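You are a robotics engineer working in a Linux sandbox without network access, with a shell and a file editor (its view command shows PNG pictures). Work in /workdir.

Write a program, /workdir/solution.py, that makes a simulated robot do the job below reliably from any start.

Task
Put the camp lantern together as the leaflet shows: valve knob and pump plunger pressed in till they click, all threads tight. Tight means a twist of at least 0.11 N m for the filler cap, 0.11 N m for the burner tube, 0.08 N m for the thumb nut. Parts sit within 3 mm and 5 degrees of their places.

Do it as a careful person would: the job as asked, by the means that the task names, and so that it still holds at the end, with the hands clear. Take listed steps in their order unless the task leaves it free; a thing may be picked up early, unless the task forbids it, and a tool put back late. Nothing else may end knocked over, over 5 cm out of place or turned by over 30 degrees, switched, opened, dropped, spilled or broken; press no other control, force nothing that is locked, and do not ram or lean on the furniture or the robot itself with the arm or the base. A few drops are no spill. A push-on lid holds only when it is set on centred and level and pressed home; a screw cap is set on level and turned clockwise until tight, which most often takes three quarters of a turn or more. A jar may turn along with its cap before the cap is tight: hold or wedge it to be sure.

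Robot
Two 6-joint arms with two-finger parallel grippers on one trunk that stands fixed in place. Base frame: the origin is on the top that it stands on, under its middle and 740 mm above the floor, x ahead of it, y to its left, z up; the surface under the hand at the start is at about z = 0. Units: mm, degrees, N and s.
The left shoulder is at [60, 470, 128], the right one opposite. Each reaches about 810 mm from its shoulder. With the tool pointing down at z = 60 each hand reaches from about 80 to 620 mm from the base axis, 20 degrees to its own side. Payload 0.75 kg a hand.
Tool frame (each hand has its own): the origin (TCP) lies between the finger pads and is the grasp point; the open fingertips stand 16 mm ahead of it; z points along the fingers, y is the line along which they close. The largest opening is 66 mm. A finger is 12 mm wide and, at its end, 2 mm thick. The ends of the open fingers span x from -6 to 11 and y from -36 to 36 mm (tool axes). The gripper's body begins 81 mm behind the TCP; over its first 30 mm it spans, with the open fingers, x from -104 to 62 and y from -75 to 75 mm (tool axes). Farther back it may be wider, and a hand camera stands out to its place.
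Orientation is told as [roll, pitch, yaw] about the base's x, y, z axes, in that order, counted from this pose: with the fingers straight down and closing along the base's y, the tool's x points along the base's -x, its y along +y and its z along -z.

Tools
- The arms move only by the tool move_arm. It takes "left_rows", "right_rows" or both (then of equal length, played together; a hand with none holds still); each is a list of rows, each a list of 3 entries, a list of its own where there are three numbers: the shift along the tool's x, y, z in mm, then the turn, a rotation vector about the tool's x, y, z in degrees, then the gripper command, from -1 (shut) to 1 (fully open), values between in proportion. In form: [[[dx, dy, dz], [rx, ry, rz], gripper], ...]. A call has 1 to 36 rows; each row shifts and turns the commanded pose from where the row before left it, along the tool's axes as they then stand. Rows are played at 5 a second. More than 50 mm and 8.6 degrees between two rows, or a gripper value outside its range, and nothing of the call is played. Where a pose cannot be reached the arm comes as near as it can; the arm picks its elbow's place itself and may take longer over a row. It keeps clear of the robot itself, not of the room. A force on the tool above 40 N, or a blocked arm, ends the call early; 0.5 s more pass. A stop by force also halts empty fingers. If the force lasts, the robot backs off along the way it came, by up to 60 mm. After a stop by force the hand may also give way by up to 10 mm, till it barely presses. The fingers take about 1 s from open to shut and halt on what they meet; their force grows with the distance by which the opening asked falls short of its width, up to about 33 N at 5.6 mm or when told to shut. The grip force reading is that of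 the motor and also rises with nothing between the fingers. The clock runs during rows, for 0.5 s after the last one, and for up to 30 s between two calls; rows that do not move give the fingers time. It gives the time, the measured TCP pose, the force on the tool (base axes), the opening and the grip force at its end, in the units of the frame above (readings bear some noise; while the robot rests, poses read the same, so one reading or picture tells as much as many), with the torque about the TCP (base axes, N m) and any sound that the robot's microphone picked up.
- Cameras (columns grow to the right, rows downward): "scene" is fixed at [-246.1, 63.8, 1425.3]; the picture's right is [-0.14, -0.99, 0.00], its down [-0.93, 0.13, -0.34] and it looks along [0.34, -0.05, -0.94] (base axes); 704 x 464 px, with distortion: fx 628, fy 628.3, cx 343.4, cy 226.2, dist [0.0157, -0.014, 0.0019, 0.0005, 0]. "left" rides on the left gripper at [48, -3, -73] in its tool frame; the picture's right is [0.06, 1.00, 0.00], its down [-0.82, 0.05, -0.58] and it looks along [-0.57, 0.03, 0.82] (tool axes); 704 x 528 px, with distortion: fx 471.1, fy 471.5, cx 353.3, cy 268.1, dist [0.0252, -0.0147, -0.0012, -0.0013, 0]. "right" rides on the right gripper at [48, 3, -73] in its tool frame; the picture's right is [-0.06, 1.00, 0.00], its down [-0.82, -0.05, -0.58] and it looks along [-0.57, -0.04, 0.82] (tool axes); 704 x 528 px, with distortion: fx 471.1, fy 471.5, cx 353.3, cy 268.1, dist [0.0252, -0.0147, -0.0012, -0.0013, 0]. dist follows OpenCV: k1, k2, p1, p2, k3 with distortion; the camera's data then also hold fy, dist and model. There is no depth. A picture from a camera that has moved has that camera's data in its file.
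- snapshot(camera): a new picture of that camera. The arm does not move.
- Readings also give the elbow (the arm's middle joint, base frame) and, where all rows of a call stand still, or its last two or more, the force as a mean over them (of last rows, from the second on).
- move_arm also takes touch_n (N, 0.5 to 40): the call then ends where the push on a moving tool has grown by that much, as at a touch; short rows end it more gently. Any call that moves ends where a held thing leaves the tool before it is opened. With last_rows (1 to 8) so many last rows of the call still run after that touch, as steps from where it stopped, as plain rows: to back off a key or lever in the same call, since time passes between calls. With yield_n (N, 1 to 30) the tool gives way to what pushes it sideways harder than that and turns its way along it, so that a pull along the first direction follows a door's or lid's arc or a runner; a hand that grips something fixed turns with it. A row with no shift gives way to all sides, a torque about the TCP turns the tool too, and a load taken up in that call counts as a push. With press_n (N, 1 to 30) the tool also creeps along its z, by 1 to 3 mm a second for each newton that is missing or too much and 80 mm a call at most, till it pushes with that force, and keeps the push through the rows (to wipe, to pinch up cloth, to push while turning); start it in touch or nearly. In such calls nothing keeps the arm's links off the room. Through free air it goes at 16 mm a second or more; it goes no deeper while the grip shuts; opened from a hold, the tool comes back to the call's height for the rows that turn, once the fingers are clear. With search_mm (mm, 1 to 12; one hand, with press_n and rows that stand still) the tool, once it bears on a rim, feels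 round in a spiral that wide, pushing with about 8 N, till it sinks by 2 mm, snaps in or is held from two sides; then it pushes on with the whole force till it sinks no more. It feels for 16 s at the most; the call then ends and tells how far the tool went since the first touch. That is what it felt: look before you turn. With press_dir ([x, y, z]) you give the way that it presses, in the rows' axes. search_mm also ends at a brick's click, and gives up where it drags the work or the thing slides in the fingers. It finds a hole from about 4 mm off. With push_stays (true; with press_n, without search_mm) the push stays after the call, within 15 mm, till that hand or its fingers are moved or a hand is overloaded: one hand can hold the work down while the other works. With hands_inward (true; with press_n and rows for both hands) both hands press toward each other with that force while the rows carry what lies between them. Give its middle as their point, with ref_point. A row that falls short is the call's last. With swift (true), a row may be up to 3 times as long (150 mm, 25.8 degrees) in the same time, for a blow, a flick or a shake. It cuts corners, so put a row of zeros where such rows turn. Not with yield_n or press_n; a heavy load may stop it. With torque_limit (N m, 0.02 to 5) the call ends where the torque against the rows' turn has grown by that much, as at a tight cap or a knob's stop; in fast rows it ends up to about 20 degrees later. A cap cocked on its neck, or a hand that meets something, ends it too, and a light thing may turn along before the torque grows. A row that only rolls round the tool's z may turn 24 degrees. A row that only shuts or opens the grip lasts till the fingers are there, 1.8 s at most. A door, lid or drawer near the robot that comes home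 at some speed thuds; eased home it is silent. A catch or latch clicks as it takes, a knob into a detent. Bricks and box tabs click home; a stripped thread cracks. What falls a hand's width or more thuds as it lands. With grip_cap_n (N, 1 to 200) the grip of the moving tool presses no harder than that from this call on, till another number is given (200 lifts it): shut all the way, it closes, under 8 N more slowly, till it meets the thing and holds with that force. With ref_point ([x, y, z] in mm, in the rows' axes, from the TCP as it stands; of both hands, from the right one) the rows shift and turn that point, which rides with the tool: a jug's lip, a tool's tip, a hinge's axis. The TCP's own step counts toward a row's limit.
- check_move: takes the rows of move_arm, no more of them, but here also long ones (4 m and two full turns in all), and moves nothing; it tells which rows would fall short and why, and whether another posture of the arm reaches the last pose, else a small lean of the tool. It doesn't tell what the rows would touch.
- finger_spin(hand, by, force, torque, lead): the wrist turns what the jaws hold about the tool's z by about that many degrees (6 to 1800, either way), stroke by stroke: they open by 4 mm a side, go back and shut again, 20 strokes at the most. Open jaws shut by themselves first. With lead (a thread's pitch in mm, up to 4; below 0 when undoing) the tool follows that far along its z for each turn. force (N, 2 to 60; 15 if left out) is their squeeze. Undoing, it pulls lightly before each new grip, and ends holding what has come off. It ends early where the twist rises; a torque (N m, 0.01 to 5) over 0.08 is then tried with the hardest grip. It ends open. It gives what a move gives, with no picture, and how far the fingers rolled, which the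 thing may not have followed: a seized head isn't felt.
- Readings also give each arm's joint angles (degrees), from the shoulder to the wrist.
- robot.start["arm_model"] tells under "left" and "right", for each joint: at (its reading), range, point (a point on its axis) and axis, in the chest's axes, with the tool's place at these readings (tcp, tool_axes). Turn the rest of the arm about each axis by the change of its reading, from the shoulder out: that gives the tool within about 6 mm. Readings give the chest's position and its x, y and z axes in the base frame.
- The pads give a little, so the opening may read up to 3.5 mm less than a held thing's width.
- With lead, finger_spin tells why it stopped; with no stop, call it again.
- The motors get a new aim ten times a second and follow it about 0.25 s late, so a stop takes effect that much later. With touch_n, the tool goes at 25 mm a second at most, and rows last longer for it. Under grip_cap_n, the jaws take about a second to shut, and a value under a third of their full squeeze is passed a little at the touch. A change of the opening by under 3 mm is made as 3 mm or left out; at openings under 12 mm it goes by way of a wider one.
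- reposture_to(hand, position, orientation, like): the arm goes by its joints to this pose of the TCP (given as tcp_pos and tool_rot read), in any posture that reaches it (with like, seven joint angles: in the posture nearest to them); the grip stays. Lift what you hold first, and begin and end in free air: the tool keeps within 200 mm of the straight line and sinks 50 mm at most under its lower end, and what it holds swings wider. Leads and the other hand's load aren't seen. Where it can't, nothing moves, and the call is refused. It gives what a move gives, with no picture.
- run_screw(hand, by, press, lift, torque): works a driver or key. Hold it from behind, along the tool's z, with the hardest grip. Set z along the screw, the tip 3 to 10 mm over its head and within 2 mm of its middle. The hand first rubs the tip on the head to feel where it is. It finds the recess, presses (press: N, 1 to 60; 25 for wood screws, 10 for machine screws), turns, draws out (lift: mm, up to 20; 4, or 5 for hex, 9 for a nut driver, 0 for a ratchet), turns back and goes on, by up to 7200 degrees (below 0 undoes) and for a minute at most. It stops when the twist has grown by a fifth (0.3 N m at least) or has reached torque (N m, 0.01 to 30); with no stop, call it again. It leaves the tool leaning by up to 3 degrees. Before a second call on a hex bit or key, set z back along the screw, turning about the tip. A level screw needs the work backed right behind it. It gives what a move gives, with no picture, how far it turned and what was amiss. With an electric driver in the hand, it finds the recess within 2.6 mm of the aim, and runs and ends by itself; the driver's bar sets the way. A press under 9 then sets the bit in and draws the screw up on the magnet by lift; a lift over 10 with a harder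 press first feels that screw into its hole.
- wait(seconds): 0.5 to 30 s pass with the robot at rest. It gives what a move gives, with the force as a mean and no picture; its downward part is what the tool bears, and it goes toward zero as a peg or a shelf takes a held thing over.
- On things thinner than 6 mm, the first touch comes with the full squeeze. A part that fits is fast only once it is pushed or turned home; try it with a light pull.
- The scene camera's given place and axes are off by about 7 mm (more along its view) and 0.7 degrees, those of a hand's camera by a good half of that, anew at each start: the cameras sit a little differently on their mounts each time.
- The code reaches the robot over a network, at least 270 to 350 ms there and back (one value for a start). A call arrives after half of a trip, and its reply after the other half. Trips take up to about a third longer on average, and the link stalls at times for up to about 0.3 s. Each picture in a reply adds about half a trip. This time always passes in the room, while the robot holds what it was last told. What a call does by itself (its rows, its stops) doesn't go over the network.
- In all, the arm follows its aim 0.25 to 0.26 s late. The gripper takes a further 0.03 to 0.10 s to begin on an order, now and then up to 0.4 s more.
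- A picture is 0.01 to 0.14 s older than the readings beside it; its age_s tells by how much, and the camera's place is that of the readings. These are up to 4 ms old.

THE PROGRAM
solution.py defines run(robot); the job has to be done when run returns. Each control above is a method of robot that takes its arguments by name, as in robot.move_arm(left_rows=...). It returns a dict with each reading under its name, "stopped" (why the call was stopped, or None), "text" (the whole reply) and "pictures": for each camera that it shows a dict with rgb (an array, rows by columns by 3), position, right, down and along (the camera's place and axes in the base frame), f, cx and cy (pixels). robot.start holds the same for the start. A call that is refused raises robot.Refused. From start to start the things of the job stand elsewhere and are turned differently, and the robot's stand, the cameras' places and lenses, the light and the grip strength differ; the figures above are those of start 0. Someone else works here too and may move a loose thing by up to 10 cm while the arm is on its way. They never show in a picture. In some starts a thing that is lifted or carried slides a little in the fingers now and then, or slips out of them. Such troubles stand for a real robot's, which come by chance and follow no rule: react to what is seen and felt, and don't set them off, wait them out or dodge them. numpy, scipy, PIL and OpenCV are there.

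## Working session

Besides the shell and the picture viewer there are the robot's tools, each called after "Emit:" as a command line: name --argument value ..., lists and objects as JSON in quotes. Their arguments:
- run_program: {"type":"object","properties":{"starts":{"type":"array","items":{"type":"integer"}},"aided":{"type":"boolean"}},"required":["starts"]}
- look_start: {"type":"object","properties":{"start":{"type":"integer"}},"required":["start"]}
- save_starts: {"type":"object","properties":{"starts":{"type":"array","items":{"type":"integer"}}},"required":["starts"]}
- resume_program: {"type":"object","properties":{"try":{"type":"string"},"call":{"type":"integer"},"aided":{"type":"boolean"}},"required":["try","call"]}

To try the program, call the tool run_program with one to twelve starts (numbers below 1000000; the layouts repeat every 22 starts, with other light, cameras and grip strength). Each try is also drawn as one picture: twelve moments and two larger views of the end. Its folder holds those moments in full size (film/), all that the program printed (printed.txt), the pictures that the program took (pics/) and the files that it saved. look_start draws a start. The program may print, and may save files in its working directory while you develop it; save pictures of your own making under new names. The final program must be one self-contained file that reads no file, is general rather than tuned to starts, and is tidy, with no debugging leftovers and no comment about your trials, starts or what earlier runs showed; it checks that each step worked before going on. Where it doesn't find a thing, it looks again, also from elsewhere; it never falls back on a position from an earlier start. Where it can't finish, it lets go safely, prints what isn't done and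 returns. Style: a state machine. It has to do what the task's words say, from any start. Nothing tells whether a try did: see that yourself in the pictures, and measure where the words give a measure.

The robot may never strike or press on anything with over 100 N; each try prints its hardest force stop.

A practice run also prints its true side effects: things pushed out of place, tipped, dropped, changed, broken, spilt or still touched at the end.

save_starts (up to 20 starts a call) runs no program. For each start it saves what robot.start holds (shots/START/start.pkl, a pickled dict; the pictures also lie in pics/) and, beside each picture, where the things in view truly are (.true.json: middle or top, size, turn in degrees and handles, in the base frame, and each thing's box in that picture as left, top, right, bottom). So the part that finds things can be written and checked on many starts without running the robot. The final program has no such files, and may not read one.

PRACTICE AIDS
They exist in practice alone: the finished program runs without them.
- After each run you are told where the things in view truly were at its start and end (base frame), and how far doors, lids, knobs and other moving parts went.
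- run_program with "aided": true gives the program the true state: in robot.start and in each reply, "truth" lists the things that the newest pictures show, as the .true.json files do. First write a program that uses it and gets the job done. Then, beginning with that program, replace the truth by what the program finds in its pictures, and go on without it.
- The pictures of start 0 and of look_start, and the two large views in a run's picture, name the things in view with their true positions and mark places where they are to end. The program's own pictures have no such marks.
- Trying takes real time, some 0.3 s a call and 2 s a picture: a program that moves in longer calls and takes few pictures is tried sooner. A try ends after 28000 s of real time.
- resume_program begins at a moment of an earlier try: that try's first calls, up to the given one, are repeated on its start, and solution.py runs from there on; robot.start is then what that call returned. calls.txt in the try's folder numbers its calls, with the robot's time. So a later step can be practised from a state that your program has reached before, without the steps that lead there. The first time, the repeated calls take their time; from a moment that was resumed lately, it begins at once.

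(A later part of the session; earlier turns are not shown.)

```bash
cd /workdir; cat src/80_plan.py
```

```text
# ---------------------------------------------------------------------- planning

@dataclass
class Part:
    """How a part is handled. Places are told in the tank's frame."""
    name: str
    seat: tuple             # where its origin ends up
    gate: float             # the height of its origin where it starts to be a close fit
    grips: tuple            # (height, width, distance from the axis) of each place to hold it
    side_grips: tuple = ()  # the same for taking it up when it lies
    squeeze: float = 200
    clicks: bool = False
    twist: float = 0.0      # N m to which its thread is tightened


TANK = Part("tank", (0, 0, 0), 0, ((94, 18, 0),))
LEAFLET = [
    Part("pump plunger", (*PUMP_HOLE, 15.5), 70, ((69, 22, 0),), ((32, 6, 0), (21, 6, 0), (6, 14, 0), (63, 22, 0)), clicks=True),
    Part("valve knob", (*VALVE_STEM, 70), 84, ((13, 26, 0),), ((9, 26, 0),), clicks=True),
    Part("filler cap", (*FILLER_NECK, 70.5), 83, ((13, 30, 0),), ((8, 30, 0),), twist=0.11),
    Part("steel collar", (0, 0, 70), 77, ((34, 56, 0),), ((18, 56, 0),), squeeze=15),
    Part("burner pan", (0, 0, 112), 140, ((13.5, 28, 0),)),
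    Part("burner tube", (0, 0, 126), 140, ((72, 14, 0),), ((10, 24, 0), (38, 14, 0)), twist=0.11),
    Part("mesh mantle", (0, 0, 146), 212, ((34, 34, 0),), ((15, 34, 0), (22, 34, 0)), squeeze=6),
    Part("lantern globe", (0, 0, 116), 121, ((93, 3, 42.5), (93, 3, -42.5))),
    Part("globe guard", (0, 0, 116), 124, ((95, 3.3, 49.3), (95, 3.3, -49.3))),
    Part("lantern hood", (0, 0, 216), 256, ((22, 52, 0),)),
    Part("thumb nut", (0, 0, 241), 256, ((12, 24, 0),), ((8, 24, 0),), twist=0.08),
]
SPINS = np.array([turn(Z * spin) for spin in range(0, 360, 15)])


@dataclass
class Hold:
    """A way to hold a part: the tool's pose in the part's frame."""
    frame: np.ndarray
    width: float
    cost: float = 0.0

    @property
    def opening(self):
        return min(max(self.width + 12, 20), Arm.OPEN)


@dataclass
class Stance:
    """A tool pose at which a part is taken or left, with the ways in and out of it."""
    tool: np.ndarray
    raised: np.ndarray
    backed: np.ndarray
    cost: float


@dataclass
class Leg:
    """One carry: to the part's seat, to a rest, or to the other hand."""
    part: Part
    arm: Arm
    hold: Hold
    cost: float
    rest: np.ndarray = None
    onward: "Leg" = None


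def tilt_of(frame):
    return angle_between(frame[:3, 2], Z)


def levelled(frame):
    """The same pose of a round part, spun about its axis till its y is level."""
    return frame @ turn(Z * np.arctan2(frame[2, 1], frame[2, 0]) / RAD)


@functools.cache
def on_its_side(shape):
    """A shape lying at the origin, tipped so that it rests on both of its ends."""
    def lifted(tilt):
        frame = turn(Y * tilt) @ pose(-shape.middle)
        return pose(-Z * carry(frame, shape.hull)[:, 2].min()) @ frame
    return min(map(lifted, range(80, 101)), key=lambda frame: carry(frame, shape.middle)[2])


def lying_pose(shape, spot, heading):
    return pose(spot) @ turn(Z * heading) @ on_its_side(shape)


def upturned_pose(shape, spot):
    return pose(spot + Z * shape.height) @ turn(X * 180)


def strain(joints):
    """How awkward a posture is."""
    return (max(0, 55 - joints[2]) / 12 + max(0, joints[4] - 108) / 8 + max(0, 40 - joints[4]) / 8
            + abs(joints[3]) / 60 + (joints[5] / 110) ** 2 + max(0, abs(joints[5]) - 140) / 8)


def holds(grips, leans, upright=0):
    """Holds at some grips with the tool leaning from the part's axis, the best first."""
    found = [Hold(pose((0, offset, height)) @ turn(Y * (180 + lean)) @ pose(-Z * ahead), width,
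                  abs(abs(lean) - upright) / 8 + (ahead - 7) / 3 + rank / 2)
             for rank, (height, width, offset) in enumerate(grips) for lean in leans for ahead in (7, 11)
             if not offset or (abs(lean) <= 30 and ahead == 7)]
    return sorted(found, key=lambda hold: hold.cost)


def cheapest(options):
    return min(filter(None, options), key=lambda option: option.cost, default=None)


class Planner:
    """Chooses arms, holds and resting places by reach and free space.

    With spare = 1 it leaves room for what will turn out differently; with 0 it takes what works.
    """

    LEANS = (0, -15, 15, -30, 30, -45, 45)
    SIDE_LEANS = [sign * lean for lean in (90, 105, 75, 120, 60, 135, 180) for sign in (-1, 1)]

    def __init__(self, world, arms, spare):
        self.world, self.arms, self.spare = world, arms, spare
        self.tank = world["tank"]

    def lantern(self):
        return [self.tank] + self.world.riding_on(self.tank)

    def stack_top(self, but):
        return max(self.world.middle(body)[2] + body.shape.height / 2 for body in self.lantern() if body is not but)

    def clear_height(self, part):
        """The height of a part's origin at which it is clear of the lantern."""
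        return 7 + (part.gate if any(part.seat[:2]) else self.stack_top(self.world[part.name]))

    def seat(self, part, height=None):
        x, y, z = part.seat
        return self.world.where(self.tank) @ pose((x, y, z if height is None else height))

    def stance(self, arm, body, frame, hold, room, rise=30, back=55, near=None):
        """The best spin of a hold about a part's axis, or None where none is in reach and clear."""
        own = carry(inverse(hold.frame), body.shape.hull)
        if hand_distance(own, hold.opening).min() < self.spare - 0.5:
            return None
        back = max(back, 24 - own[:, 2].min())
        tools, reachable = levelled(frame) @ SPINS @ hold.frame, []
        for tool in tools[(tools[:, 2, 2] < 0.2) & (abs(tools[:, 2, 1]) < 0.9)]:
            stance = Stance(tool, pose(Z * rise) @ tool, tool @ pose(-Z * back), 0)
            postures = list(itertools.takewhile(lambda joints: joints is not None, (
                arm.chain.joints_for(each, 2 + 2 * self.spare) for each in (stance.raised, stance.backed, tool))))
            if len(postures) == 3 and np.ptp(postures, axis=0).max() < 60:
                stance.cost = max(map(strain, postures)) + 4 * abs(tool[2, 1]) + 2 * (1 + tool[2, 2])
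                stance.cost += 0 if near is None else angle_between(tool[:3, 1], near[:3, 1]) / 10
                reachable.append(stance)
        best = None
        for stance in sorted(reachable, key=lambda each: each.cost):
            if best and stance.cost > best.cost:
                break
            gaps = list(itertools.takewhile(lambda gap: gap > 2 * self.spare - 1.5, (
                room.clearance(tool, hold.opening) for tool in (
                    stance.tool, stance.tool @ pose(-Z * 12), stance.tool @ pose(-Z * 30), stance.backed,
                    pose(Z * rise / 2) @ stance.tool, stance.raised))))
            if len(gaps) == 6:
                stance.cost += (8 - min(gaps[0], 8)) / 6 + (14 - min(gaps[1:] + [14])) / 4
                best = cheapest([best, stance])
        return best

    def release_height(self, part, hold):
        """Parts are held down to their seat, but no finger fits between guard and globe."""
        if part.name != "globe guard":
            return part.seat[2]
        fingertips = carry(hold.frame, hand_corners(hold.opening)[:8])[:, 2].min()
        return self.world.middle(self.world["lantern globe"])[2] + 52.5 - fingertips

    def seating(self, arm, part, hold, room=None):
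        body, seat = self.world[part.name], self.seat(part, self.release_height(part, hold))
        top, tool = self.clear_height(part), seat @ hold.frame
        room = room or Room(self.world, close_to=self.lantern(), without=[body])
        return self.stance(arm, body, seat, hold, room, top - seat[2, 3],
                           max(26, (top + 15 - tool[2, 3]) * min(1, 1 + 4 * (-tool[2, 2] - 1))))

    def seatings(self, part):
        """The legs that would seat a part if it could be taken that way, the best first."""
        room = Room(self.world, close_to=self.lantern(), without=[self.world[part.name]])
        return sorted((Leg(part, arm, hold, 1.5 * hold.cost + stance.cost)
                       for hold in holds(part.grips, (0,) if part.twist or part.clicks else self.LEANS)
                       for arm in self.arms for stance in [self.seating(arm, part, hold, room)] if stance),
                      key=lambda leg: leg.cost)

    def direct(self, body, frame, seatings, room):
        """The best leg that takes a part from a pose to its seat, or None."""
        best = None
        for leg in seatings:
            if best is None or leg.cost < best.cost:
                taking = self.stance(leg.arm, body, frame, leg.hold, room)
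                best = cheapest([best, taking and replace(leg, cost=leg.cost + taking.cost)])
        return best

    def takings(self, part, room):
        """The ways to take a part from where it is, the best first."""
        body = self.world[part.name]
        frame = self.world.where(body)
        some_holds = (holds(part.side_grips, self.SIDE_LEANS, 90) if tilt_of(frame) > 50 else
                      holds(part.grips, self.LEANS))
        return sorted((Leg(part, arm, hold, hold.cost + stance.cost) for hold in some_holds for arm in self.arms
                       for stance in [self.stance(arm, body, frame, hold, room)] if stance),
                      key=lambda leg: leg.cost)

    def shifting(self, body, takings, rest, room):
        """The best of some takings that can also leave the part at a rest, or None."""
        best = None
        for leg in takings:
            if best is None or leg.cost < best.cost:
                leaving = self.stance(leg.arm, body, rest, leg.hold, room)
                best = cheapest([best, leaving and replace(leg, cost=leg.cost + leaving.cost, rest=rest)])
        return best

    def rests(self, body, size, cost_of, count, room):
        """Free, flat spots for something of a size, the cheapest by cost_of(spots, free) first."""
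        spots = grid(230, 5) + (290, 20)
        free = cKDTree(room.cloud[:, :2]).query(spots)[0] - size
        level = np.min([abs(shape.rim_distance(carry(back, np.c_[spots, 0 * free])))
                        for back, shape in room.boards], axis=0)
        usable = (free > 10) & (level > size + 4) & (norm(spots, axis=1) > 190 + size / 3)
        spots, found = spots[usable][np.argsort(cost_of(spots, free)[usable])], []
        while len(spots) and len(found) < count:
            found.append(np.r_[spots[0], room.floor(spots[:1])])
            spots = spots[norm(spots - spots[0], axis=1) > 35]
        return found

    def for_both(self, spots, free):
        right, left = (norm(spots - arm.chain.shoulder[:2], axis=1) for arm in self.arms)
        return np.maximum(right, 490) + np.maximum(left, 520) - np.minimum(free, 60)

    def meeting(self, body, giving, taking):
        """The giver's and the taker's stances for a hand-over in the air, or None."""
        room, best = Room(self.world, without=[body]), None
        side = np.sign(taking.arm.chain.shoulder[1])
        for spot, tilt, heading in itertools.product(((300, 0, 250), (280, -side * 50, 280), (270, side * 40, 290)),
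                                                     (40, 20, 60, 80), (115, 90, 140)):
            frame = pose(spot) @ turn(Z * side * heading) @ turn(Y * tilt) @ pose(-body.shape.middle)
            giver = self.stance(giving.arm, body, frame, giving.hold, room, 0)
            if giver and (best is None or giver.cost < best.cost):
                hand = carry(giver.tool, hand_skin(giving.hold.width))
                taker = self.stance(taking.arm, body, frame, taking.hold,
                                    Room(self.world, without=[body], extra=hand), 0)
                if taker and (best is None or giver.cost + taker.cost < best.cost):
                    best = Stance(giver.tool, None, giver.backed, giver.cost + taker.cost)
            if best and best.cost < 9:
                break
        return best

    def next_leg(self, part, without=()):
        """The first leg of the easiest way to get a part to its seat, or None."""
        body, seatings = self.world[part.name], self.seatings(part)
        room = Room(self.world, self.lantern() if body.parent is self.tank else (), [body, *without])
        way = self.from_lying if tilt_of(self.world.where(body)) > 50 else self.from_standing
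        return way(part, body, seatings, room)

    def clearing(self, part, others):
        """A leg that sets aside one of some loose parts that block a part, or None."""
        world, spot = self.world, self.world.middle(self.world[part.name])
        near = sorted((other for other in others if world[other.name].known),
                      key=lambda other: norm(world.middle(world[other.name])[:2] - spot[:2])
                      - world[other.name].shape.bound)[:3]
        for blockers in [[other] for other in near] + [near[:2], near]:
            if blockers and self.next_leg(part, [world[other.name] for other in blockers]):
                for other in blockers:
                    leg = self.setting_aside(other, self.takings(other, Room(world, without=[world[other.name]])))
                    if leg:
                        return leg
        return None

    def setting_aside(self, part, takings):
        """The best of some takings that leaves a part on a roomy spot, the same way up if it can."""
        body = self.world[part.name]
        frame, room = self.world.where(body), Room(self.world, without=[body])

        def cost_of(spots, free):
            away = norm(spots - frame[:2, 3], axis=1)
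            return (np.maximum(norm(spots - takings[0].arm.chain.shoulder[:2], axis=1), 470)
                    - np.minimum(free, 80) + 0.15 * away - 0.6 * np.minimum(away, 100))

        for tilt in sorted((0, 90, 180), key=lambda tilt: abs(tilt - tilt_of(frame))) if takings else ():
            for spot in self.rests(body, body.shape.bound if tilt == 90 else body.shape.radius, cost_of, 6, room):
                rests = ([lying_pose(body.shape, spot, heading) for heading in (90, 0, 180, 270)] if tilt == 90 else
                         [upturned_pose(body.shape, spot) if tilt else pose(spot)])
                leg = cheapest(self.shifting(body, takings, rest, room) for rest in rests)
                if leg:
                    return leg
        return None

    def from_standing(self, part, body, seatings, room):
        best, takings = self.direct(body, self.world.where(body), seatings, room), None
        for count, spot in enumerate(self.rests(body, body.shape.radius, self.for_both, 12, room)):
            if best and best.cost < 10 + count:
                break
            takings = takings or self.takings(part, room)
            second = self.direct(body, pose(spot), seatings, room)
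            first = second and self.shifting(body, takings, pose(spot), room)
            if first:
                first.cost += 5 + second.cost
                best = cheapest([best, first])
        return best

    def from_lying(self, part, body, seatings, room):
        takings = self.takings(part, room)
        best = None
        for leg in takings[:6]:
            onward = cheapest(other for other in seatings if other.arm is not leg.arm)
            if onward and (best is None or leg.cost + onward.cost + 6 < best.cost):
                meeting = self.meeting(body, leg, onward)
                best = cheapest([best, meeting and replace(leg, cost=leg.cost + onward.cost + meeting.cost,
                                                           onward=onward)])
        if best is None:
            rests = (lying_pose(body.shape, spot, heading) for heading in (90, 0, 180, 270)
                     for spot in self.rests(body, body.shape.bound, self.for_both, 4, room))
            best = next(filter(None, (self.shifting(body, takings, rest, room) for rest in rests)), None)
        return best

    def station(self):
        """The leg that brings the tank within the right arm's reach, or None if it is there."""
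        shoulder, frame = self.arms[0].chain.shoulder[:2], self.world.where(self.tank)
        reach = norm(frame[:2, 3] - shoulder)
        if reach < 468:
            return None
        room = Room(self.world, without=[self.tank])
        takings = self.takings(TANK, room)

        def cost_of(spots, free):
            return (2 * np.maximum(norm(spots - shoulder, axis=1), 440) - np.minimum(free, 40)
                    + 0.8 * norm(spots - frame[:2, 3], axis=1))

        for spot in self.rests(self.tank, self.tank.shape.radius, cost_of, 5, room):
            leg = self.shifting(self.tank, takings, pose(spot, frame[:3, :3]), room)
            if leg and norm(spot[:2] - shoulder) < reach - 10:
                return leg
        return None
```

```bash
cd /workdir; cat src/84_find.py src/85_eyes.py
```

```text
# ---------------------------------------------------------------------- searching

class Finder:
    """Searches the table for a thing by its outline and colours in several views."""

    TABLE = np.array([(x, y) for x in range(150, 571, 60) for y in range(-540, 421, 60)])
    FOUND, PLAIN = 0.36, 0.52       # the least score of a thing taken as found, and one that ends the search
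    ORIGIN = np.zeros(3)

    def __init__(self, world):
        self.world = world

    def postures(self, body):
        """The ways a thing may rest at the origin, in groups, the likeliest first."""
        shape = body.shape
        if shape.flat:
            return [[turn(Z * yaw) for yaw in (0, -6, 6)], [turn(Z * yaw) for yaw in range(12, 170, 6)]]
        if body.name in ("tank", "plunger stand"):
            return [[pose()]]
        step = 10 if shape.height > 3 * shape.radius else 20
        lying = [lying_pose(shape, self.ORIGIN, heading) for heading in range(0, 360, step)]
        groups = [[pose()], lying, [upturned_pose(shape, self.ORIGIN)]]
        if shape.either_way:
            return [groups[0], lying[:len(lying) // 2]]
        return [groups[1], groups[0], groups[2]] if body.name == "pump plunger" else groups

    def tinted(self, view, shape, points):
        """Whether a view has all of a shape's telling colours about some points."""
        pixels = view.project(carry(inverse(self.world.camera(view)), points))
        (left, top), (right, bottom) = np.clip([pixels.min(0), pixels.max(0)], 0, view.size - 1).astype(int)
        return all((view.colours[letter].reshape(view.free.shape)[top:bottom + 1, left:right + 1] > 100).sum() > 20
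                   for letter in set(shape.colours) - {"-"})

    def before_leaflet(self, spots):
        """The leaflet stands behind the green board, and its drawings are not to be taken for parts."""
        board = self.world["green board"]
        return (spots[:, 1] < -130) | (spots[:, 0] < (self.world.middle(board)[0] + 183 if board.known else 530))

    def candidates(self, body, views, postures, tiles):
        """The best guess on each tile of the table, as (merit, pose)."""
        world, shape = self.world, body.shape
        room = Room(world, without=[body])
        step, blur = (6, 4.0) if shape.radius > 70 else (3, 1.8)
        shifts, found = grid(30, step), []
        side = round(np.sqrt(len(shifts)))
        others = [(inverse(world.where(other)), other.shape) for other in world.known()
                  if other is not body and other.parent is None and not (shape.flat or other.shape.flat)]
        box = np.array(list(itertools.product((-40, 40), (-40, 40), (0, min(shape.height, 2 * shape.radius)))))
        cameras = {view: inverse(world.camera(view)) for view in views}
        for tile in tiles:
            spots = np.c_[tile + shifts, room.floor(tile + shifts) * (not shape.flat)]
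            anchor = spots[len(spots) // 2]
            shares = {view: view.shows(view.project(carry(back, anchor + postures[0][:3, 3] + thinned(shape.hull, 40))))
                      .mean() / norm(carry(back, anchor)) for view, back in cameras.items()}
            best = [view for view in sorted(views, key=shares.get, reverse=True)[:3] if shares[view] > 0]
            if not any(shape.flat or self.tinted(view, shape, anchor + box) for view in best):
                continue
            vacant = np.all([other.outer_distance(carry(back, spots + 10 * Z)) > min(shape.radius, shape.height) / 3
                             for back, other in others], axis=0) & self.before_leaflet(spots)
            guesses = []
            for posture in postures:
                total = seen = 0
                for view in best:
                    sketch = Sketch(view, shape, cameras[view] @ pose(anchor) @ posture)
                    moves = ((spots - anchor) @ cameras[view][:3, :3].T).astype(np.float32)[:, None]
                    score, share = sketch.judge(lambda points: view.project(
                        carry(sketch.seen_at, points).astype(np.float32) + moves), 70, blur)
                    score = score.astype(np.float32).reshape(side, side)
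                    total = total + (0.5 * score + 0.5 * cv2.dilate(score, None)).ravel() * share
                    seen = seen + share
                merit = vacant * total / (seen + 0.3)
                guesses.append((merit.max(), pose(spots[merit.argmax()]) @ posture))
            found.append(max(guesses, key=lambda guess: guess[0]))
        return found

    def shortlist(self, guesses, shape):
        """The poses of the few best guesses that lie apart."""
        kept, least = [], max([0.1] + [0.6 * merit for merit, _ in guesses])
        for merit, frame in sorted(guesses, key=lambda guess: -guess[0]):
            if merit > least and all(norm((frame - other)[:2, 3]) > shape.radius / 2 for other in kept):
                kept.append(frame)
        return kept[:3]

    def variants(self, body, frame):
        """Poses to start a fit from, with their doubts: a thing may be perched on a board's edge."""
        shape, spot = body.shape, frame[:2, 3]
        if shape.flat or body.name == "tank":
            return [(frame, (5, 5, 0.05, 0.02, 0.02, 4))]
        if 50 < tilt_of(frame) < 130:
            return [(frame, (3, 3, 0.5, 1, 1, 6)), (frame, (3, 3, 3, 5, 5, 6))]
        for back, board in Room(self.world, without=[body]).boards:
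            near = carry(back, np.c_[spot + [(0, 0), (1, 0), (0, 1)], np.zeros(3)])
            outside, *beside = board.rim_distance(near)
            if -5 < outside < shape.radius + 3:
                tilt = np.arctan2(board.height, shape.radius + max(outside, 0))
                lean = turn(np.cross(Z, unit(np.r_[np.subtract(beside, outside), 0])) * tilt / RAD)
                posture = pose(-np.r_[spot, 0]) @ frame
                posture[2, 3] = shape.height * (tilt_of(frame) > 90)
                return [(pose((*spot, height)) @ rotation @ posture, (3, 3, 1.5, 4, 4, 0)) for height, rotation in
                        ((0, pose()), (board.height, pose()), (shape.radius * np.sin(tilt), lean))]
        return [(frame, (3, 3, 0.3, 0.5, 0.5, 0))]

    def best_yaw(self, body, views):
        """Turn the tank till its neck, stem and pump hole agree with the views."""
        world, frame = self.world, self.world.where(body)
        views = [view for view in views if world.score([view], body)[1] > 0.5]
        marks = [(FITTINGS, pose())] + [(other.shape, other.local) for other in world.riding_on(body)
                                        if norm(other.local[:2, 3]) > 20]
        scores = [sum(np.multiply(*Sketch(view, shape, inverse(world.camera(view)) @ frame @ turn(Z * yaw) @ local,
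                                          spacing=3).judge(blur=1.8))[0] for view in views for shape, local in marks)
                  for yaw in range(0, 360, 4)]
        world.put(body, frame @ turn(Z * 4 * np.argmax(scores)), (3, 3, 0.05, 0.02, 0.02, 3))

    def try_pose(self, body, views, frame, doubt):
        """Fit a thing from a starting pose; gives its score."""
        world = self.world
        world.put(body, frame, doubt)
        views = [view for view in views if world.score([view], body)[1] > 0.25]
        if body.name == "tank":
            for view in views:
                world.fit([view], [body], (10, 6, 4))
            self.best_yaw(body, views)
        if views:
            world.fit(views, [body])
        score, seen = world.score(views, body)
        return score * min(1, seen / 0.5)

    def find(self, body, views, near=None, alone=False):
        """Search everywhere, or within 130 mm of a spot; says whether the thing was found."""
        world, best = self.world, (self.FOUND, None)
        before = world.save(), [view.slip for view in views]

        def rewind(state, slips):
            world.restore(state)
            for view, slip in zip(views, slips):
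                view.slip = slip

        tiles = self.TABLE if near is None else near[:2] + grid(120, 60)
        for postures in self.postures(body):
            guesses = [guess for some in ([[view] for view in views] if alone else [views])
                       for guess in self.candidates(body, some, postures, tiles)]
            for frame, doubt in (variant for guess in self.shortlist(guesses, body.shape)
                                 for variant in self.variants(body, guess)):
                order = sorted(views, key=lambda view: off_centre(inverse(world.camera(view)) @ frame))
                score = self.try_pose(body, order[:6], frame, doubt)
                log("   try", body.name, max(g[0] for g in guesses), score, world.middle(body), tilt_of(world.where(body)))
                if score > best[0] + (0.025 if best[1] else 0):
                    best = score, (world.save(), [view.slip for view in views])
                rewind(*before)
            if best[0] > self.PLAIN:
                break
        if best[1]:
            rewind(*best[1])
        return best[1] is not None


def off_centre(seen_at):
    """How poorly a camera is placed to see something."""
    return norm(seen_at[:3, 3]) / 8 + angle_between(seen_at[:3, 3], Z)


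# ----------------------------------------------------------------------- looking

class Eyes:
    """Keeps the world model true to the pictures."""

    # Where each camera looks to see the whole work area: x, y, heading, slant from the vertical.
    TOURS = {"right": [(300, -110, 10, 15), (340, -30, 55, 35), (330, -60, 85, 35), (240, -220, 75, 25),
                       (330, -250, 80, 25), (360, -380, 40, 25), (410, -360, 0, 28), (250, -350, 0, 5)],
             "left": [(300, 290, -30, 10), (230, 190, 0, 5), (430, 230, 0, 28), (420, 150, -35, 30),
                      (340, 130, -80, 28), (220, 190, -80, 25), (230, 40, -75, 32), (320, -40, -80, 40),
                      (320, -20, -40, 35)]}
    PLAINEST_FIRST = ["green board", "blue board", "lantern hood", "burner pan", "globe guard", "burner tube",
                      "plunger stand", "valve knob", "filler cap", "steel collar", "thumb nut", "mesh mantle",
                      "pump plunger", "lantern globe"]
    SEEN, CLEARLY = 0.3, 0.55       # scores of a thing that is where it is thought to be

    def __init__(self, world, arms):
        self.world, self.arms, self.finder = world, arms, Finder(world)
        self.tank = world["tank"]
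        self.lost, self.missed = set(), set()
        self.variety = {arm: itertools.cycle([(0, 0), (12, 5), (-12, 0), (0, 10), (20, 0)]) for arm in arms}

    # Getting pictures.

    def viewpoint(self, arm, room, target, heading, slant, distances=(320, 390)):
        """Joint angles at which the camera looks at a target, slanting toward a heading, or None."""
        camera = arm.chain.given_mount
        tool = hand_pose((0, 0, 0), heading, 35 - slant)
        sight = tool[:3, :3] @ camera[:3, :3] @ unit(np.array([0, -0.15, 1]))
        for distance in distances:
            goal = pose(target - distance * sight - carry(tool, camera[:3, 3])) @ tool
            joints = arm.chain.joints_for(goal)
            if joints is not None and norm(goal[:3, 3]) > 225 and room.clearance(goal, arm.OPEN, arm.held) > 22:
                return joints
        return None

    def tour(self, arm, stops):
        """Pictures from those of some stops that the hand can get to."""
        arm.other.travel(arm.other.park, rest=0)
        room, views = Room(self.world), []
        swerve, dip = next(self.variety[arm])
        for x, y, heading, slant in stops:
            joints = self.viewpoint(arm, room, np.array([x, y, 20.0]), heading + swerve, slant + dip)
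            if joints is not None:
                arm.travel(joints, rest=2)
                views.append(arm.look())
        return views

    def post(self, arm, target, keep_from):
        """Bring a hand to where it sees a spot from the side, clear of some points; says if it could."""
        room = Room(self.world, extra=keep_from)
        for slant, swerve in itertools.product((58, 48, 68, 38), (-10, 10, -25, 25)):
            heading = arm.heading_to(target) + swerve * np.sign(arm.chain.shoulder[1])
            joints = self.viewpoint(arm, room, target, heading, slant, (310, 350, 400))
            if joints is not None:
                arm.travel(joints, rest=2)
                return True
        return False

    # Finding things.

    def survey(self):
        """Look over the whole table, find the things and calibrate both arms by them."""
        self.identify(*(self.tour(arm, self.TOURS[arm.side]) for arm in self.arms))

    def identify(self, right, left):
        world = self.world
        for views in (right, left):
            world.find_fingers(views)
        if not self.finder.find(self.tank, right, alone=True):
            raise Trouble("the tank is not to be seen")
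        for view in sorted(left, key=lambda view: -world.score([view], self.tank)[1])[:3]:
            world.fit([view], [self.tank], (10, 6, 4))
        for name in self.PLAINEST_FIRST:
            self.finder.find(world[name], right + left)
        world.forget()
        world.fit(right + left, [None] + world.known(), (3, 2), search=False)
        log({body.name[-6:]: "%.2f" % world.score(right + left, body)[0] for body in world.known()})

    def find(self, body, everywhere=True):
        """Look for a thing round where it last was, then all over the table; says if it was found."""
        self.lost.discard(body)
        if body.known:
            spot = self.world.middle(body)
            for arm in sorted(self.arms, key=lambda arm: norm((spot - arm.chain.shoulder)[:2]) + 150 * bool(arm.held)):
                stops = [(*spot[:2], arm.heading_to(spot) + swerve, slant)
                         for swerve, slant in ((-45, 32), (0, 25), (45, 32))]
                if self.search(body, self.tour(arm, stops), spot):
                    return True
        if everywhere:
            views = [view for arm in self.arms for view in self.tour(arm, self.TOURS[arm.side])]
            if self.search(body, views):
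                return True
        self.missed.add(body)
        return False

    def search(self, body, views, near=None):
        for view in views:
            self.world.fit([view], self.landmarks([view], [body]), (4, 2.5, 2))
        found = bool(views) and self.finder.find(body, views, near)
        log("search", body.name, len(views), found, truth(body.name))
        for view in views[:3]:
            keep(self.world, view)
        return found

    # Following things.

    def landmarks(self, views, but):
        return [body for body in self.world.known() if body not in but and not body.held
                and self.world.score(views, body)[0] > self.SEEN]

    def track(self, views, doubts, *groups):
        """Fit groups of things to views after loosening some by their doubts, more so if need be.

        Gives each group's score, 1 where it is out of sight. A fit that the views do not
        bear out is taken back.
        """
        world, bodies = self.world, [body for group in groups for body in group]
        bodies += self.landmarks(views, bodies)
        before, tries = world.save(), []
        for scale in (1, 4):
            for body, doubt in doubts.items():
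                world.loosen(body, scale * np.array(doubt))
            world.fit(views, bodies)
            scores = [score if seen > 0.15 else 1 for score, seen in (world.joint_score(views, group) for group in groups)]
            log("track", groups[0][0].name, scale, scores, [world.joint_score(views, group)[1] for group in groups])
            tries.append((sum(scores) - 0.01 * scale, scores, world.save()))
            if scale == 1:
                for view in views:
                    keep(world, view)
            world.restore(before)
            for view in views:
                view.slip = np.zeros(6)
            if min(scores) > self.CLEARLY:
                break
        _, scores, state = max(tries, key=lambda each: each[0])
        if min(scores) > self.SEEN:
            world.restore(state)
        return scores

    def play(self, body):
        """How far a thing may have strayed from its estimate unseen."""
        if body is self.tank:
            return np.array((2, 2, 0, 0, 0, 1.5))
        return np.array((1.5, 1.5, 1.5, 3, 3, 3) if body.held else (1.5, 1.5, 0.3, 1, 1, 2))

    def write_off(self, body):
        """Take a thing for lost, somewhere near the spot under its last place."""
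        self.world.put(body, pose(self.world.middle(body) * [1, 1, 0]), np.zeros(6))
        self.lost.add(body)

    def confirm(self, arm, body, doubt=1.0):
        """Whether a thing is about where it should be; takes note of others that are gone."""
        view = arm.look()
        group = [body] + self.world.riding_on(body)
        if self.track([view], {body: doubt * self.play(body)}, group)[0] < self.SEEN:
            if not body.held:
                self.lost.add(body)
            return False
        for other in self.world.riding_on(None):
            score, seen = self.world.joint_score([view], [other] + self.world.riding_on(other))
            if seen > 0.6 and score < 0.15 and other not in self.missed and not other.shape.flat:
                self.lost.add(other)
        return True

    def in_hand(self, arm):
        """Learn how a thing sits in the fingers; says whether it is there."""
        return self.track([arm.look()], {arm.held: self.play(arm.held)}, [arm.held])[0] > self.SEEN

    def at_lantern(self, arms, body, doubt, slid):
        """Follow a part and the lantern, which may have slid; says whether the part is there."""
        lantern = [each for each in [self.tank] + self.world.riding_on(self.tank) if each is not body]
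        part_score, lantern_score = self.track([arm.look() for arm in arms],
                                               {body: doubt, self.tank: (slid, slid, 0, 0, 0, slid)}, [body], lantern)
        if lantern_score < self.SEEN:
            self.lost.add(self.tank)
            raise Trouble("the lantern is not where it was")
        return part_score > self.SEEN
```

```bash
cd /workdir; cat src/90_job.py
```

```text
# ----------------------------------------------------------------------- the job

class Job:
    """The state machine. Each state is a method that returns the next state."""

    MOST_TROUBLES, MOST_PLANS = 7, 20       # for one part
    MOST_TURN = 4400                        # degrees, for one thread
    SURE = 1.8                              # threads are tightened to this many times their twist

    def __init__(self, robot):
        chains = [Chain(robot.start, side) for side in ("right", "left")]
        self.world = World(chains)
        self.arms = right, left = [Arm(robot, self.world, chain) for chain in chains]
        right.other, left.other = left, right
        self.planner, self.fitter = (Planner(self.world, self.arms, spare) for spare in (1, 0))
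        self.eyes = Eyes(self.world, self.arms)
        self.tank = self.world["tank"]
        self.todo = [TANK] + LEAFLET
        self.begin_part()

    def begin_part(self):
        self.leg = self.stance = None
        self.watchers = []
        self.troubles = self.plans = self.turned = 0
        self.fast = False       # the part has clicked, or its thread is tight

    @property
    def part(self):
        return self.leg.part if self.leg else self.todo[0]

    @property
    def body(self):
        return self.world[self.part.name]

    @property
    def arm(self):
        return self.leg.arm

    def run(self, state):
        while state:
            try:
                state = state()
            except Trouble as trouble:
                print(f"{self.todo[0].name if self.todo else 'at the end'}: {trouble}")
                self.troubles += 1
                state = self.recover if self.troubles <= self.MOST_TROUBLES else self.give_up

    # States: getting a part.

    def survey(self):
        self.eyes.survey()
        return self.plan

    def plan(self):
        """Find what is missing and choose the next carry."""
        if not self.todo:
            return self.inspect
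        if not self.tank.known:
            return self.survey
        self.plans += 1
        if self.plans > self.MOST_PLANS:
            return self.give_up
        part, needed = self.todo[0], [self.tank, self.world[self.todo[0].name]]
        for body in self.world.bodies.values():
            if body in self.eyes.lost or (body in needed and not body.known):
                if not self.eyes.find(body, everywhere=body in needed) and body in needed:
                    self.eyes.lost.add(body)
                    raise Trouble(f"the {body.name} is not to be seen")
        if self.leg and self.arm.held:
            return self.unload if self.troubles % 3 == 0 else self.deliver
        if part is TANK:
            self.leg = self.planner.station()
            return self.approach if self.leg else self.advance
        self.leg = next(filter(None, (planner.next_leg(part) or planner.clearing(part, self.todo[1:])
                                      for planner in (self.planner, self.fitter))), None)
        if self.leg is None:
            self.eyes.lost.add(self.body)
            raise Trouble("no hand can take it where it lies")
        log("leg", self.part.name, self.arm.side, self.leg.cost, step_of(self.leg.hold.frame),
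            "rest" if self.leg.rest is None else self.leg.rest[:3, 3], bool(self.leg.onward))
        return self.approach

    def approach(self):
        """Hover over the part and make sure of where it is."""
        arm, body = self.arm, self.body
        before = self.world.middle(body)
        arm.other.travel(arm.other.park, rest=0)
        arm.asked, self.watchers = arm.OPEN, [arm]
        arm.travel(arm.joints_for(self.stance_at(arm, self.world.where(body), self.leg.hold).backed))
        if not self.eyes.confirm(arm, body) or self.eyes.lost or norm(self.world.middle(body) - before) > 12:
            return self.plan
        return self.push_home if self.part.clicks and self.entered() else self.pick

    def pick(self):
        arm, body = self.arm, self.body
        entered, mounted = self.entered(), body.parent is self.tank
        self.grasp(arm, self.leg.hold)
        if entered and self.part.twist:
            return self.tighten
        rise = 14 if body is self.tank else 30
        if mounted:
            rise = max(10, self.planner.clear_height(self.part) - self.height())
        arm.slide(pose(Z * rise) @ arm.tool, 0.4)
        return self.deliver

    def deliver(self):
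        self.arm.other.travel(self.arm.other.park, rest=0)
        self.check_hold(self.arm)
        if self.leg.onward:
            return self.hand_over
        return self.carry if self.leg.rest is None else self.set_down

    def hand_over(self):
        giver, taker, body, onward = self.arm, self.arm.other, self.body, self.leg.onward
        meeting = self.fitter.meeting(body, replace(self.leg, hold=self.present_hold()), onward)
        if meeting is None:
            return self.unload
        giver.travel(giver.joints_for(meeting.tool))
        self.check_hold(giver)
        taker.asked = taker.OPEN
        taker.travel(taker.joints_for(self.stance_at(taker, self.world.where(body), onward.hold).backed))
        if not self.eyes.confirm(taker, body):
            raise Trouble("the other hand does not see it")
        self.grasp(taker, onward.hold)
        opening, self.leg = self.leg.hold.opening, onward
        giver.set_fingers(min(opening + 8, giver.OPEN))
        giver.slide(giver.tool @ pose(-Z * 60))
        return self.deliver

    def unload(self):
        """Choose a rest for a part that is of no use as it is held."""
        self.leg = self.fitter.setting_aside(
            self.part, [Leg(self.part, self.arm, self.present_hold(), 0)]) or self.leg
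        if self.leg.rest is None:
            raise Trouble("there is no place to put it down")
        return self.set_down

    def set_down(self):
        arm, body, rest = self.arm, self.body, self.leg.rest
        self.stance = self.stance_at(arm, rest, self.present_hold(), arm.tool if body is self.tank else None)
        frame = self.stance.tool @ body.local
        arm.travel(arm.joints_for(self.stance.raised))
        self.check_hold(arm)
        tool = frame @ inverse(body.local)
        arm.slide(pose(Z * 7) @ tool)
        arm.settle(pose(Z * 5) @ tool, within=1.5)
        arm.lower(Z * (tool[2, 3] - 4 - arm.tool[2, 3]))
        log("set down", step_of(inverse(frame) @ self.world.where(body)))
        self.release(None, frame, (2, 2, 0.05, 0.02, 0.02, 2))
        self.eyes.confirm(arm, body)
        return self.plan

    # States: fitting a part.

    def carry(self):
        """Bring the part over its place, and the free hand to where it can watch."""
        arm, part = self.arm, self.part
        self.stance = self.fitter.seating(arm, part, self.present_hold())
        if self.stance is None:
            return self.unload
        arm.travel(arm.joints_for(self.stance.raised))
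        swept = np.vstack([carry(tool @ turn(Z * roll), hand_skin(arm.OPEN))
                           for tool in (self.stance.tool, self.stance.raised, self.stance.backed)
                           for roll in (range(0, 360, 30) if part.twist else (0,))])
        posted = self.eyes.post(arm.other, self.planner.seat(part, part.gate - 20)[:3, 3], swept)
        self.watchers = [arm, arm.other] if posted else [arm]
        return self.insert

    def insert(self):
        """Line the part up with its place and lower it; where it bears on a rim, lift it and try again."""
        arm, body, part = self.arm, self.body, self.part
        spin = (self.stance.tool @ body.local)[:3, :3]
        end = self.planner.release_height(part, self.present_hold())
        start = max(part.gate, end) + 4
        arm.heard = []
        self.watch(shifted=1.5, slid=1)
        if self.height() > start + 10:
            self.align(spin, self.height(), 1.6)
            arm.slide(self.tool_for(spin, start + 4))
        for attempt in range(5):
            self.align(spin, start, 0.9)
            if end > part.gate:
                arm.slide(self.tool_for(spin, end), 0.1)
                return self.leave
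            if self.enter(spin, feel=attempt >= 2):
                break
            arm.ease()
            arm.slide(self.tool_for(spin, start + 2), 0.2)
            self.watch(shifted=0.7, slid=1.5)
        else:
            raise Trouble("it does not go on")
        if part.gate - 9 > end - 4:
            arm.lower(Z * (end - (0 if part.twist else 4) - self.height()), 0.2)
        log("inserted", self.offset(), truth(body.name), truth("tank"))
        return self.tighten if part.twist else self.leave

    def leave(self):
        self.release(self.tank, self.world.where(self.body), (1.5, 1.5, 1.5, 2, 2, 2))
        return self.push_home if self.part.clicks else self.check

    def push_home(self):
        """Press on the part's top with the shut fingertips till it clicks."""
        arm, body = self.arm, self.body
        if not self.eyes.at_lantern(self.watchers, body, (0.3, 0.3, 1, 0.5, 0.5, 0), 2) or not self.entered():
            return self.check
        top = carry(self.world.where(body), Z * body.shape.height)
        tool = pose(top + Z * 20, (swing(arm.tool[:3, 2], -Z) @ arm.tool)[:3, :3])
        if not arm.clicked:
            arm.slide(pose(Z * 6) @ tool)
            arm.set_fingers(0, 10)
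            arm.settle(tool, within=1.2)
            for force in (10, 20, 30):
                arm.press(force, 2.4)
                log(force, arm.tool[:3, 3] - top, arm.heard)
                if arm.clicked:
                    break
            arm.press(1, 2)
            arm.ease()
            arm.slide(pose(Z * 25) @ tool)
            arm.set_fingers(arm.OPEN)
        self.fast = arm.clicked
        return self.check

    def tighten(self):
        """Turn the part by one stroke of the wrist."""
        arm = self.arm
        if self.turned > self.MOST_TURN:
            self.turned = 1
            raise Trouble("its thread does not get tight")
        if arm.joints[5] > 100:
            self.regrip()
        before = arm.joints[5]
        reply = arm.press(3, 0.2 + (150 - before) / 75, 150 - before, torque_limit=0.1)
        self.turned += max(arm.joints[5] - before, 30)
        log("stroke", self.turned, bool(reply["stopped"]), arm.twist, np.median(arm.drag), arm.heard)
        return self.snug if reply["stopped"] or arm.net_twist > 0.05 else self.tighten

    def snug(self):
        """Go on in small steps and measure the twist; the fingers slip before the thread suffers."""
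        arm, twists = self.arm, []
        while len(twists) < 14:
            if arm.joints[5] > 150:
                self.regrip()
            arm.press(3, 0.2, 10)
            twists.append(arm.net_twist)
            if len(twists) > 2 and (max(twists[-3:]) < 0.06 or sorted(twists)[-2] > self.SURE * self.part.twist):
                break
        self.turned += 10 * len(twists)
        log("snug", twists, arm.heard)
        self.fast = sorted(twists)[-2] > self.part.twist and max(twists[-3:]) > 0.06
        return self.leave if self.fast else self.tighten

    def check(self):
        """See that the part sits in its place, and has clicked or is tight."""
        world, body, part = self.world, self.body, self.part
        left_at = world.where(body)
        world.put(body, self.planner.seat(part), (0.3, 0.3, 0, 0.3, 0.3, 0), self.tank)
        play = 1.5 if part.name in ("lantern globe", "globe guard") else 0.2
        if not self.eyes.at_lantern(self.watchers, body, (play, play, 2, 1, 1, 0), 3):
            world.put(body, left_at, np.zeros(6), self.tank)
            if not self.eyes.at_lantern(self.watchers, body, (2, 2, 3, 3, 3, 0), 3):
                world.put(body, left_at, np.zeros(6))
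                self.eyes.lost.add(body)
                raise Trouble("it is not on the lantern")
        log("checked", self.offset(), truth(body.name), truth("tank"))
        if not self.seated(part):
            raise Trouble("it does not sit in its place")
        if (part.clicks or part.twist) and not self.fast:
            raise Trouble("it has not clicked" if part.clicks else "it is not tight")
        return self.advance

    def advance(self):
        self.todo.pop(0)
        self.begin_part()
        return self.plan

    # States: trouble, and the end.

    def recover(self):
        """Bring the hands clear, and see what they still hold."""
        for arm in self.arms:
            arm.ease()
        for arm in sorted(self.arms, key=lambda arm: arm.held is not None):
            if arm.held and self.turned and self.entered():
                self.world.put(self.body, self.world.where(self.body), (2, 2, 2, 2, 2, 0), self.tank)
            elif arm.held:
                arm.rest(5)
                if arm.opening < max(1, self.leg.hold.width - 5) or not self.eyes.in_hand(arm):
                    self.eyes.write_off(arm.held)
            if arm.held:
                if norm(self.offset()[:2]) < 30 and self.height() < self.planner.clear_height(self.part):
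                    arm.withdraw(Z * (self.planner.clear_height(self.part) - self.height()))
            elif arm.asked < arm.OPEN:
                arm.set_fingers(min(max(arm.opening + 10, arm.asked), arm.OPEN))
                arm.withdraw(-55 * arm.tool[:3, 2])
                arm.set_fingers(arm.OPEN)
        return self.plan

    def give_up(self):
        """Put down what is held, bring the hands clear and say what is left."""
        steps = [self.recover, lambda: self.leg and self.arm.held and self.unload()()]
        for step in steps + [functools.partial(arm.travel, arm.park) for arm in self.arms]:
            try:
                step()
            except Trouble as trouble:
                print(f"while letting go: {trouble}")
        if self.todo:
            print("Not done:", ", ".join(part.name for part in self.todo if part is not TANK))

    def inspect(self):
        """Look the finished lantern over from both sides."""
        for arm in self.arms:
            arm.travel(arm.park, rest=0)
        views = [arm.look() for arm in self.arms
                 if self.eyes.post(arm, self.world.middle(self.tank) + Z * 70, arm.other.skin())]
        self.eyes.track(views, {self.tank: (2, 2, 0, 0, 0, 2)}, self.planner.lantern())
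        amiss = [part.name for part in LEAFLET for score, seen in [self.world.score(views, self.world[part.name])]
                 if seen > 0.6 and score < 0.15]
        log("inspect", [(part.name[-5:], self.world.score(views, self.world[part.name])) for part in LEAFLET])
        print("Not in its place any more: " + ", ".join(amiss) if amiss else "The lantern is put together.")
        return self.finish

    def finish(self):
        for arm in self.arms:
            arm.travel(arm.park)

    # Holding and letting go.

    def stance_at(self, arm, frame, hold, near=None):
        body = self.body
        room = Room(self.world, self.planner.lantern() if body.parent is self.tank else (), [body], arm.other.skin())
        rise = 0 if body.parent is arm.other.chain else 30
        for planner in (self.planner, self.fitter):
            stance = planner.stance(arm, body, frame, hold, room, rise, near=near)
            if stance:
                return stance
        raise Trouble("the hand has no room there")

    def grasp(self, arm, hold):
        body = self.body
        self.stance = self.stance_at(arm, self.world.where(body), hold, arm.tool)
        own = inverse(self.world.where(body)) @ self.stance.tool
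        arm.asked = hold.opening
        arm.slide(self.stance.tool @ pose(-Z * 26), 0.8, rest=2)
        if not self.eyes.confirm(arm, body, 0.4):
            raise Trouble("it is gone from under the hand")
        tool = self.world.where(body) @ own
        arm.settle(tool @ pose(-Z * 22), within=1.2)
        arm.slide(tool @ pose(-Z * 2), 0.3)
        arm.settle(tool, within=0.8)
        arm.set_fingers(0, self.part.squeeze)
        log("gripped", arm.opening, step_of(inverse(tool) @ arm.tool))
        if not max(0.8, hold.width - 4.5) < arm.opening < hold.width + 3:
            if not body.held:
                self.eyes.lost.add(body)
            raise Trouble("the fingers did not close on it")
        self.world.put(body, self.world.where(body), (1, 1, 1, 2, 2, 2), arm.chain)

    def check_hold(self, arm):
        if not self.eyes.in_hand(arm):
            raise Trouble("it is not in the fingers as it should be")

    def present_hold(self):
        return Hold(inverse(self.body.local), self.leg.hold.width)

    def regrip(self):
        """Open the fingers, roll the wrist back and take hold of a threaded part anew."""
        arm, body, hold = self.arm, self.body, self.leg.hold
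        arm.ease()
        self.world.put(body, self.planner.seat(self.part, self.part.seat[2] + 2), (0.3, 0.3, 0, 0.3, 0.3, 0), self.tank)
        arm.set_fingers(hold.width + 8)
        arm.roll_to(-150)
        if not self.eyes.at_lantern(self.watchers, body, (0, 0, 2, 0.5, 0.5, 0), 2):
            self.eyes.write_off(body)
            raise Trouble("it has not taken on its thread")
        log("regrip", self.offset(), truth(body.name), truth("tank"))
        level = (swing(arm.tool[:3, 2], -Z) @ arm.tool)[:3, :3]
        arm.settle(pose(self.world.where(body)[:3, 3] + Z * hold.frame[2, 3], level), within=1.0)
        arm.set_fingers(0)
        self.world.put(body, self.world.where(body), (1, 1, 1, 1, 1, 1), arm.chain)

    def release(self, parent, frame, doubt):
        arm = self.arm
        arm.ease()
        self.world.put(self.body, frame, doubt, parent)
        arm.set_fingers(self.leg.hold.opening)
        arm.withdraw(-norm(self.stance.backed[:3, 3] - self.stance.tool[:3, 3]) * arm.tool[:3, 2])
        arm.set_fingers(arm.OPEN)

    # Lining a part up with its seat.

    def offset(self, part=None):
        """A part's shift from its seat, and its tilt."""
        part = part or self.part
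        frame = self.world.where(self.world[part.name])
        return np.r_[frame[:3, 3] - self.planner.seat(part)[:3, 3], tilt_of(frame)]

    def height(self):
        return self.part.seat[2] + self.offset()[2]

    def entered(self):
        return self.part is not TANK and norm(self.offset()[:2]) < 6 and self.height() < self.part.gate - 3

    def seated(self, part):
        offset = self.offset(part)
        return norm(offset[:2]) < 4 and abs(offset[2]) < 2.8 and offset[3] < 5

    def tool_for(self, spin, height):
        return pose(self.planner.seat(self.part, height)[:3, 3], spin) @ inverse(self.body.local)

    def watch(self, shifted, slid):
        """Look at the held part, which may have shifted in the fingers, and at the lantern."""
        if not self.eyes.at_lantern(self.watchers, self.body, shifted * np.array((1, 1, 1, 2, 2, 2)), slid):
            raise Trouble("it is not in the fingers as it should be")

    def align(self, spin, height, within):
        for _ in range(3):
            self.arm.settle(self.tool_for(spin, height), self.body.local[:3, 3], 0.8 * within)
            self.watch(shifted=0.3, slid=0.3)
            log("aligned", self.offset())
            if norm(self.offset()[:2]) < 1.2 * within:
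                return

    def enter(self, spin, feel):
        """Lower the part past the rim of its place; says whether it went."""
        arm, gate = self.arm, self.part.gate
        arm.lower(Z * (gate - 9 - self.height()) - self.offset()[:3] * [0.5, 0.5, 0])
        log("lowered", self.offset())
        for _ in range(3):
            if self.height() > gate - 3:
                arm.settle(self.tool_for(spin, gate), self.body.local[:3, 3], 0.3, tries=1)
                log("nudged", self.offset())
        if self.height() > gate - 3 and feel:
            log(arm.press(6, 2, search_mm=3)["text"][-100:])
        return self.height() < gate - 3


def run(robot):
    job = Job(robot)
    job.run(job.survey)
```

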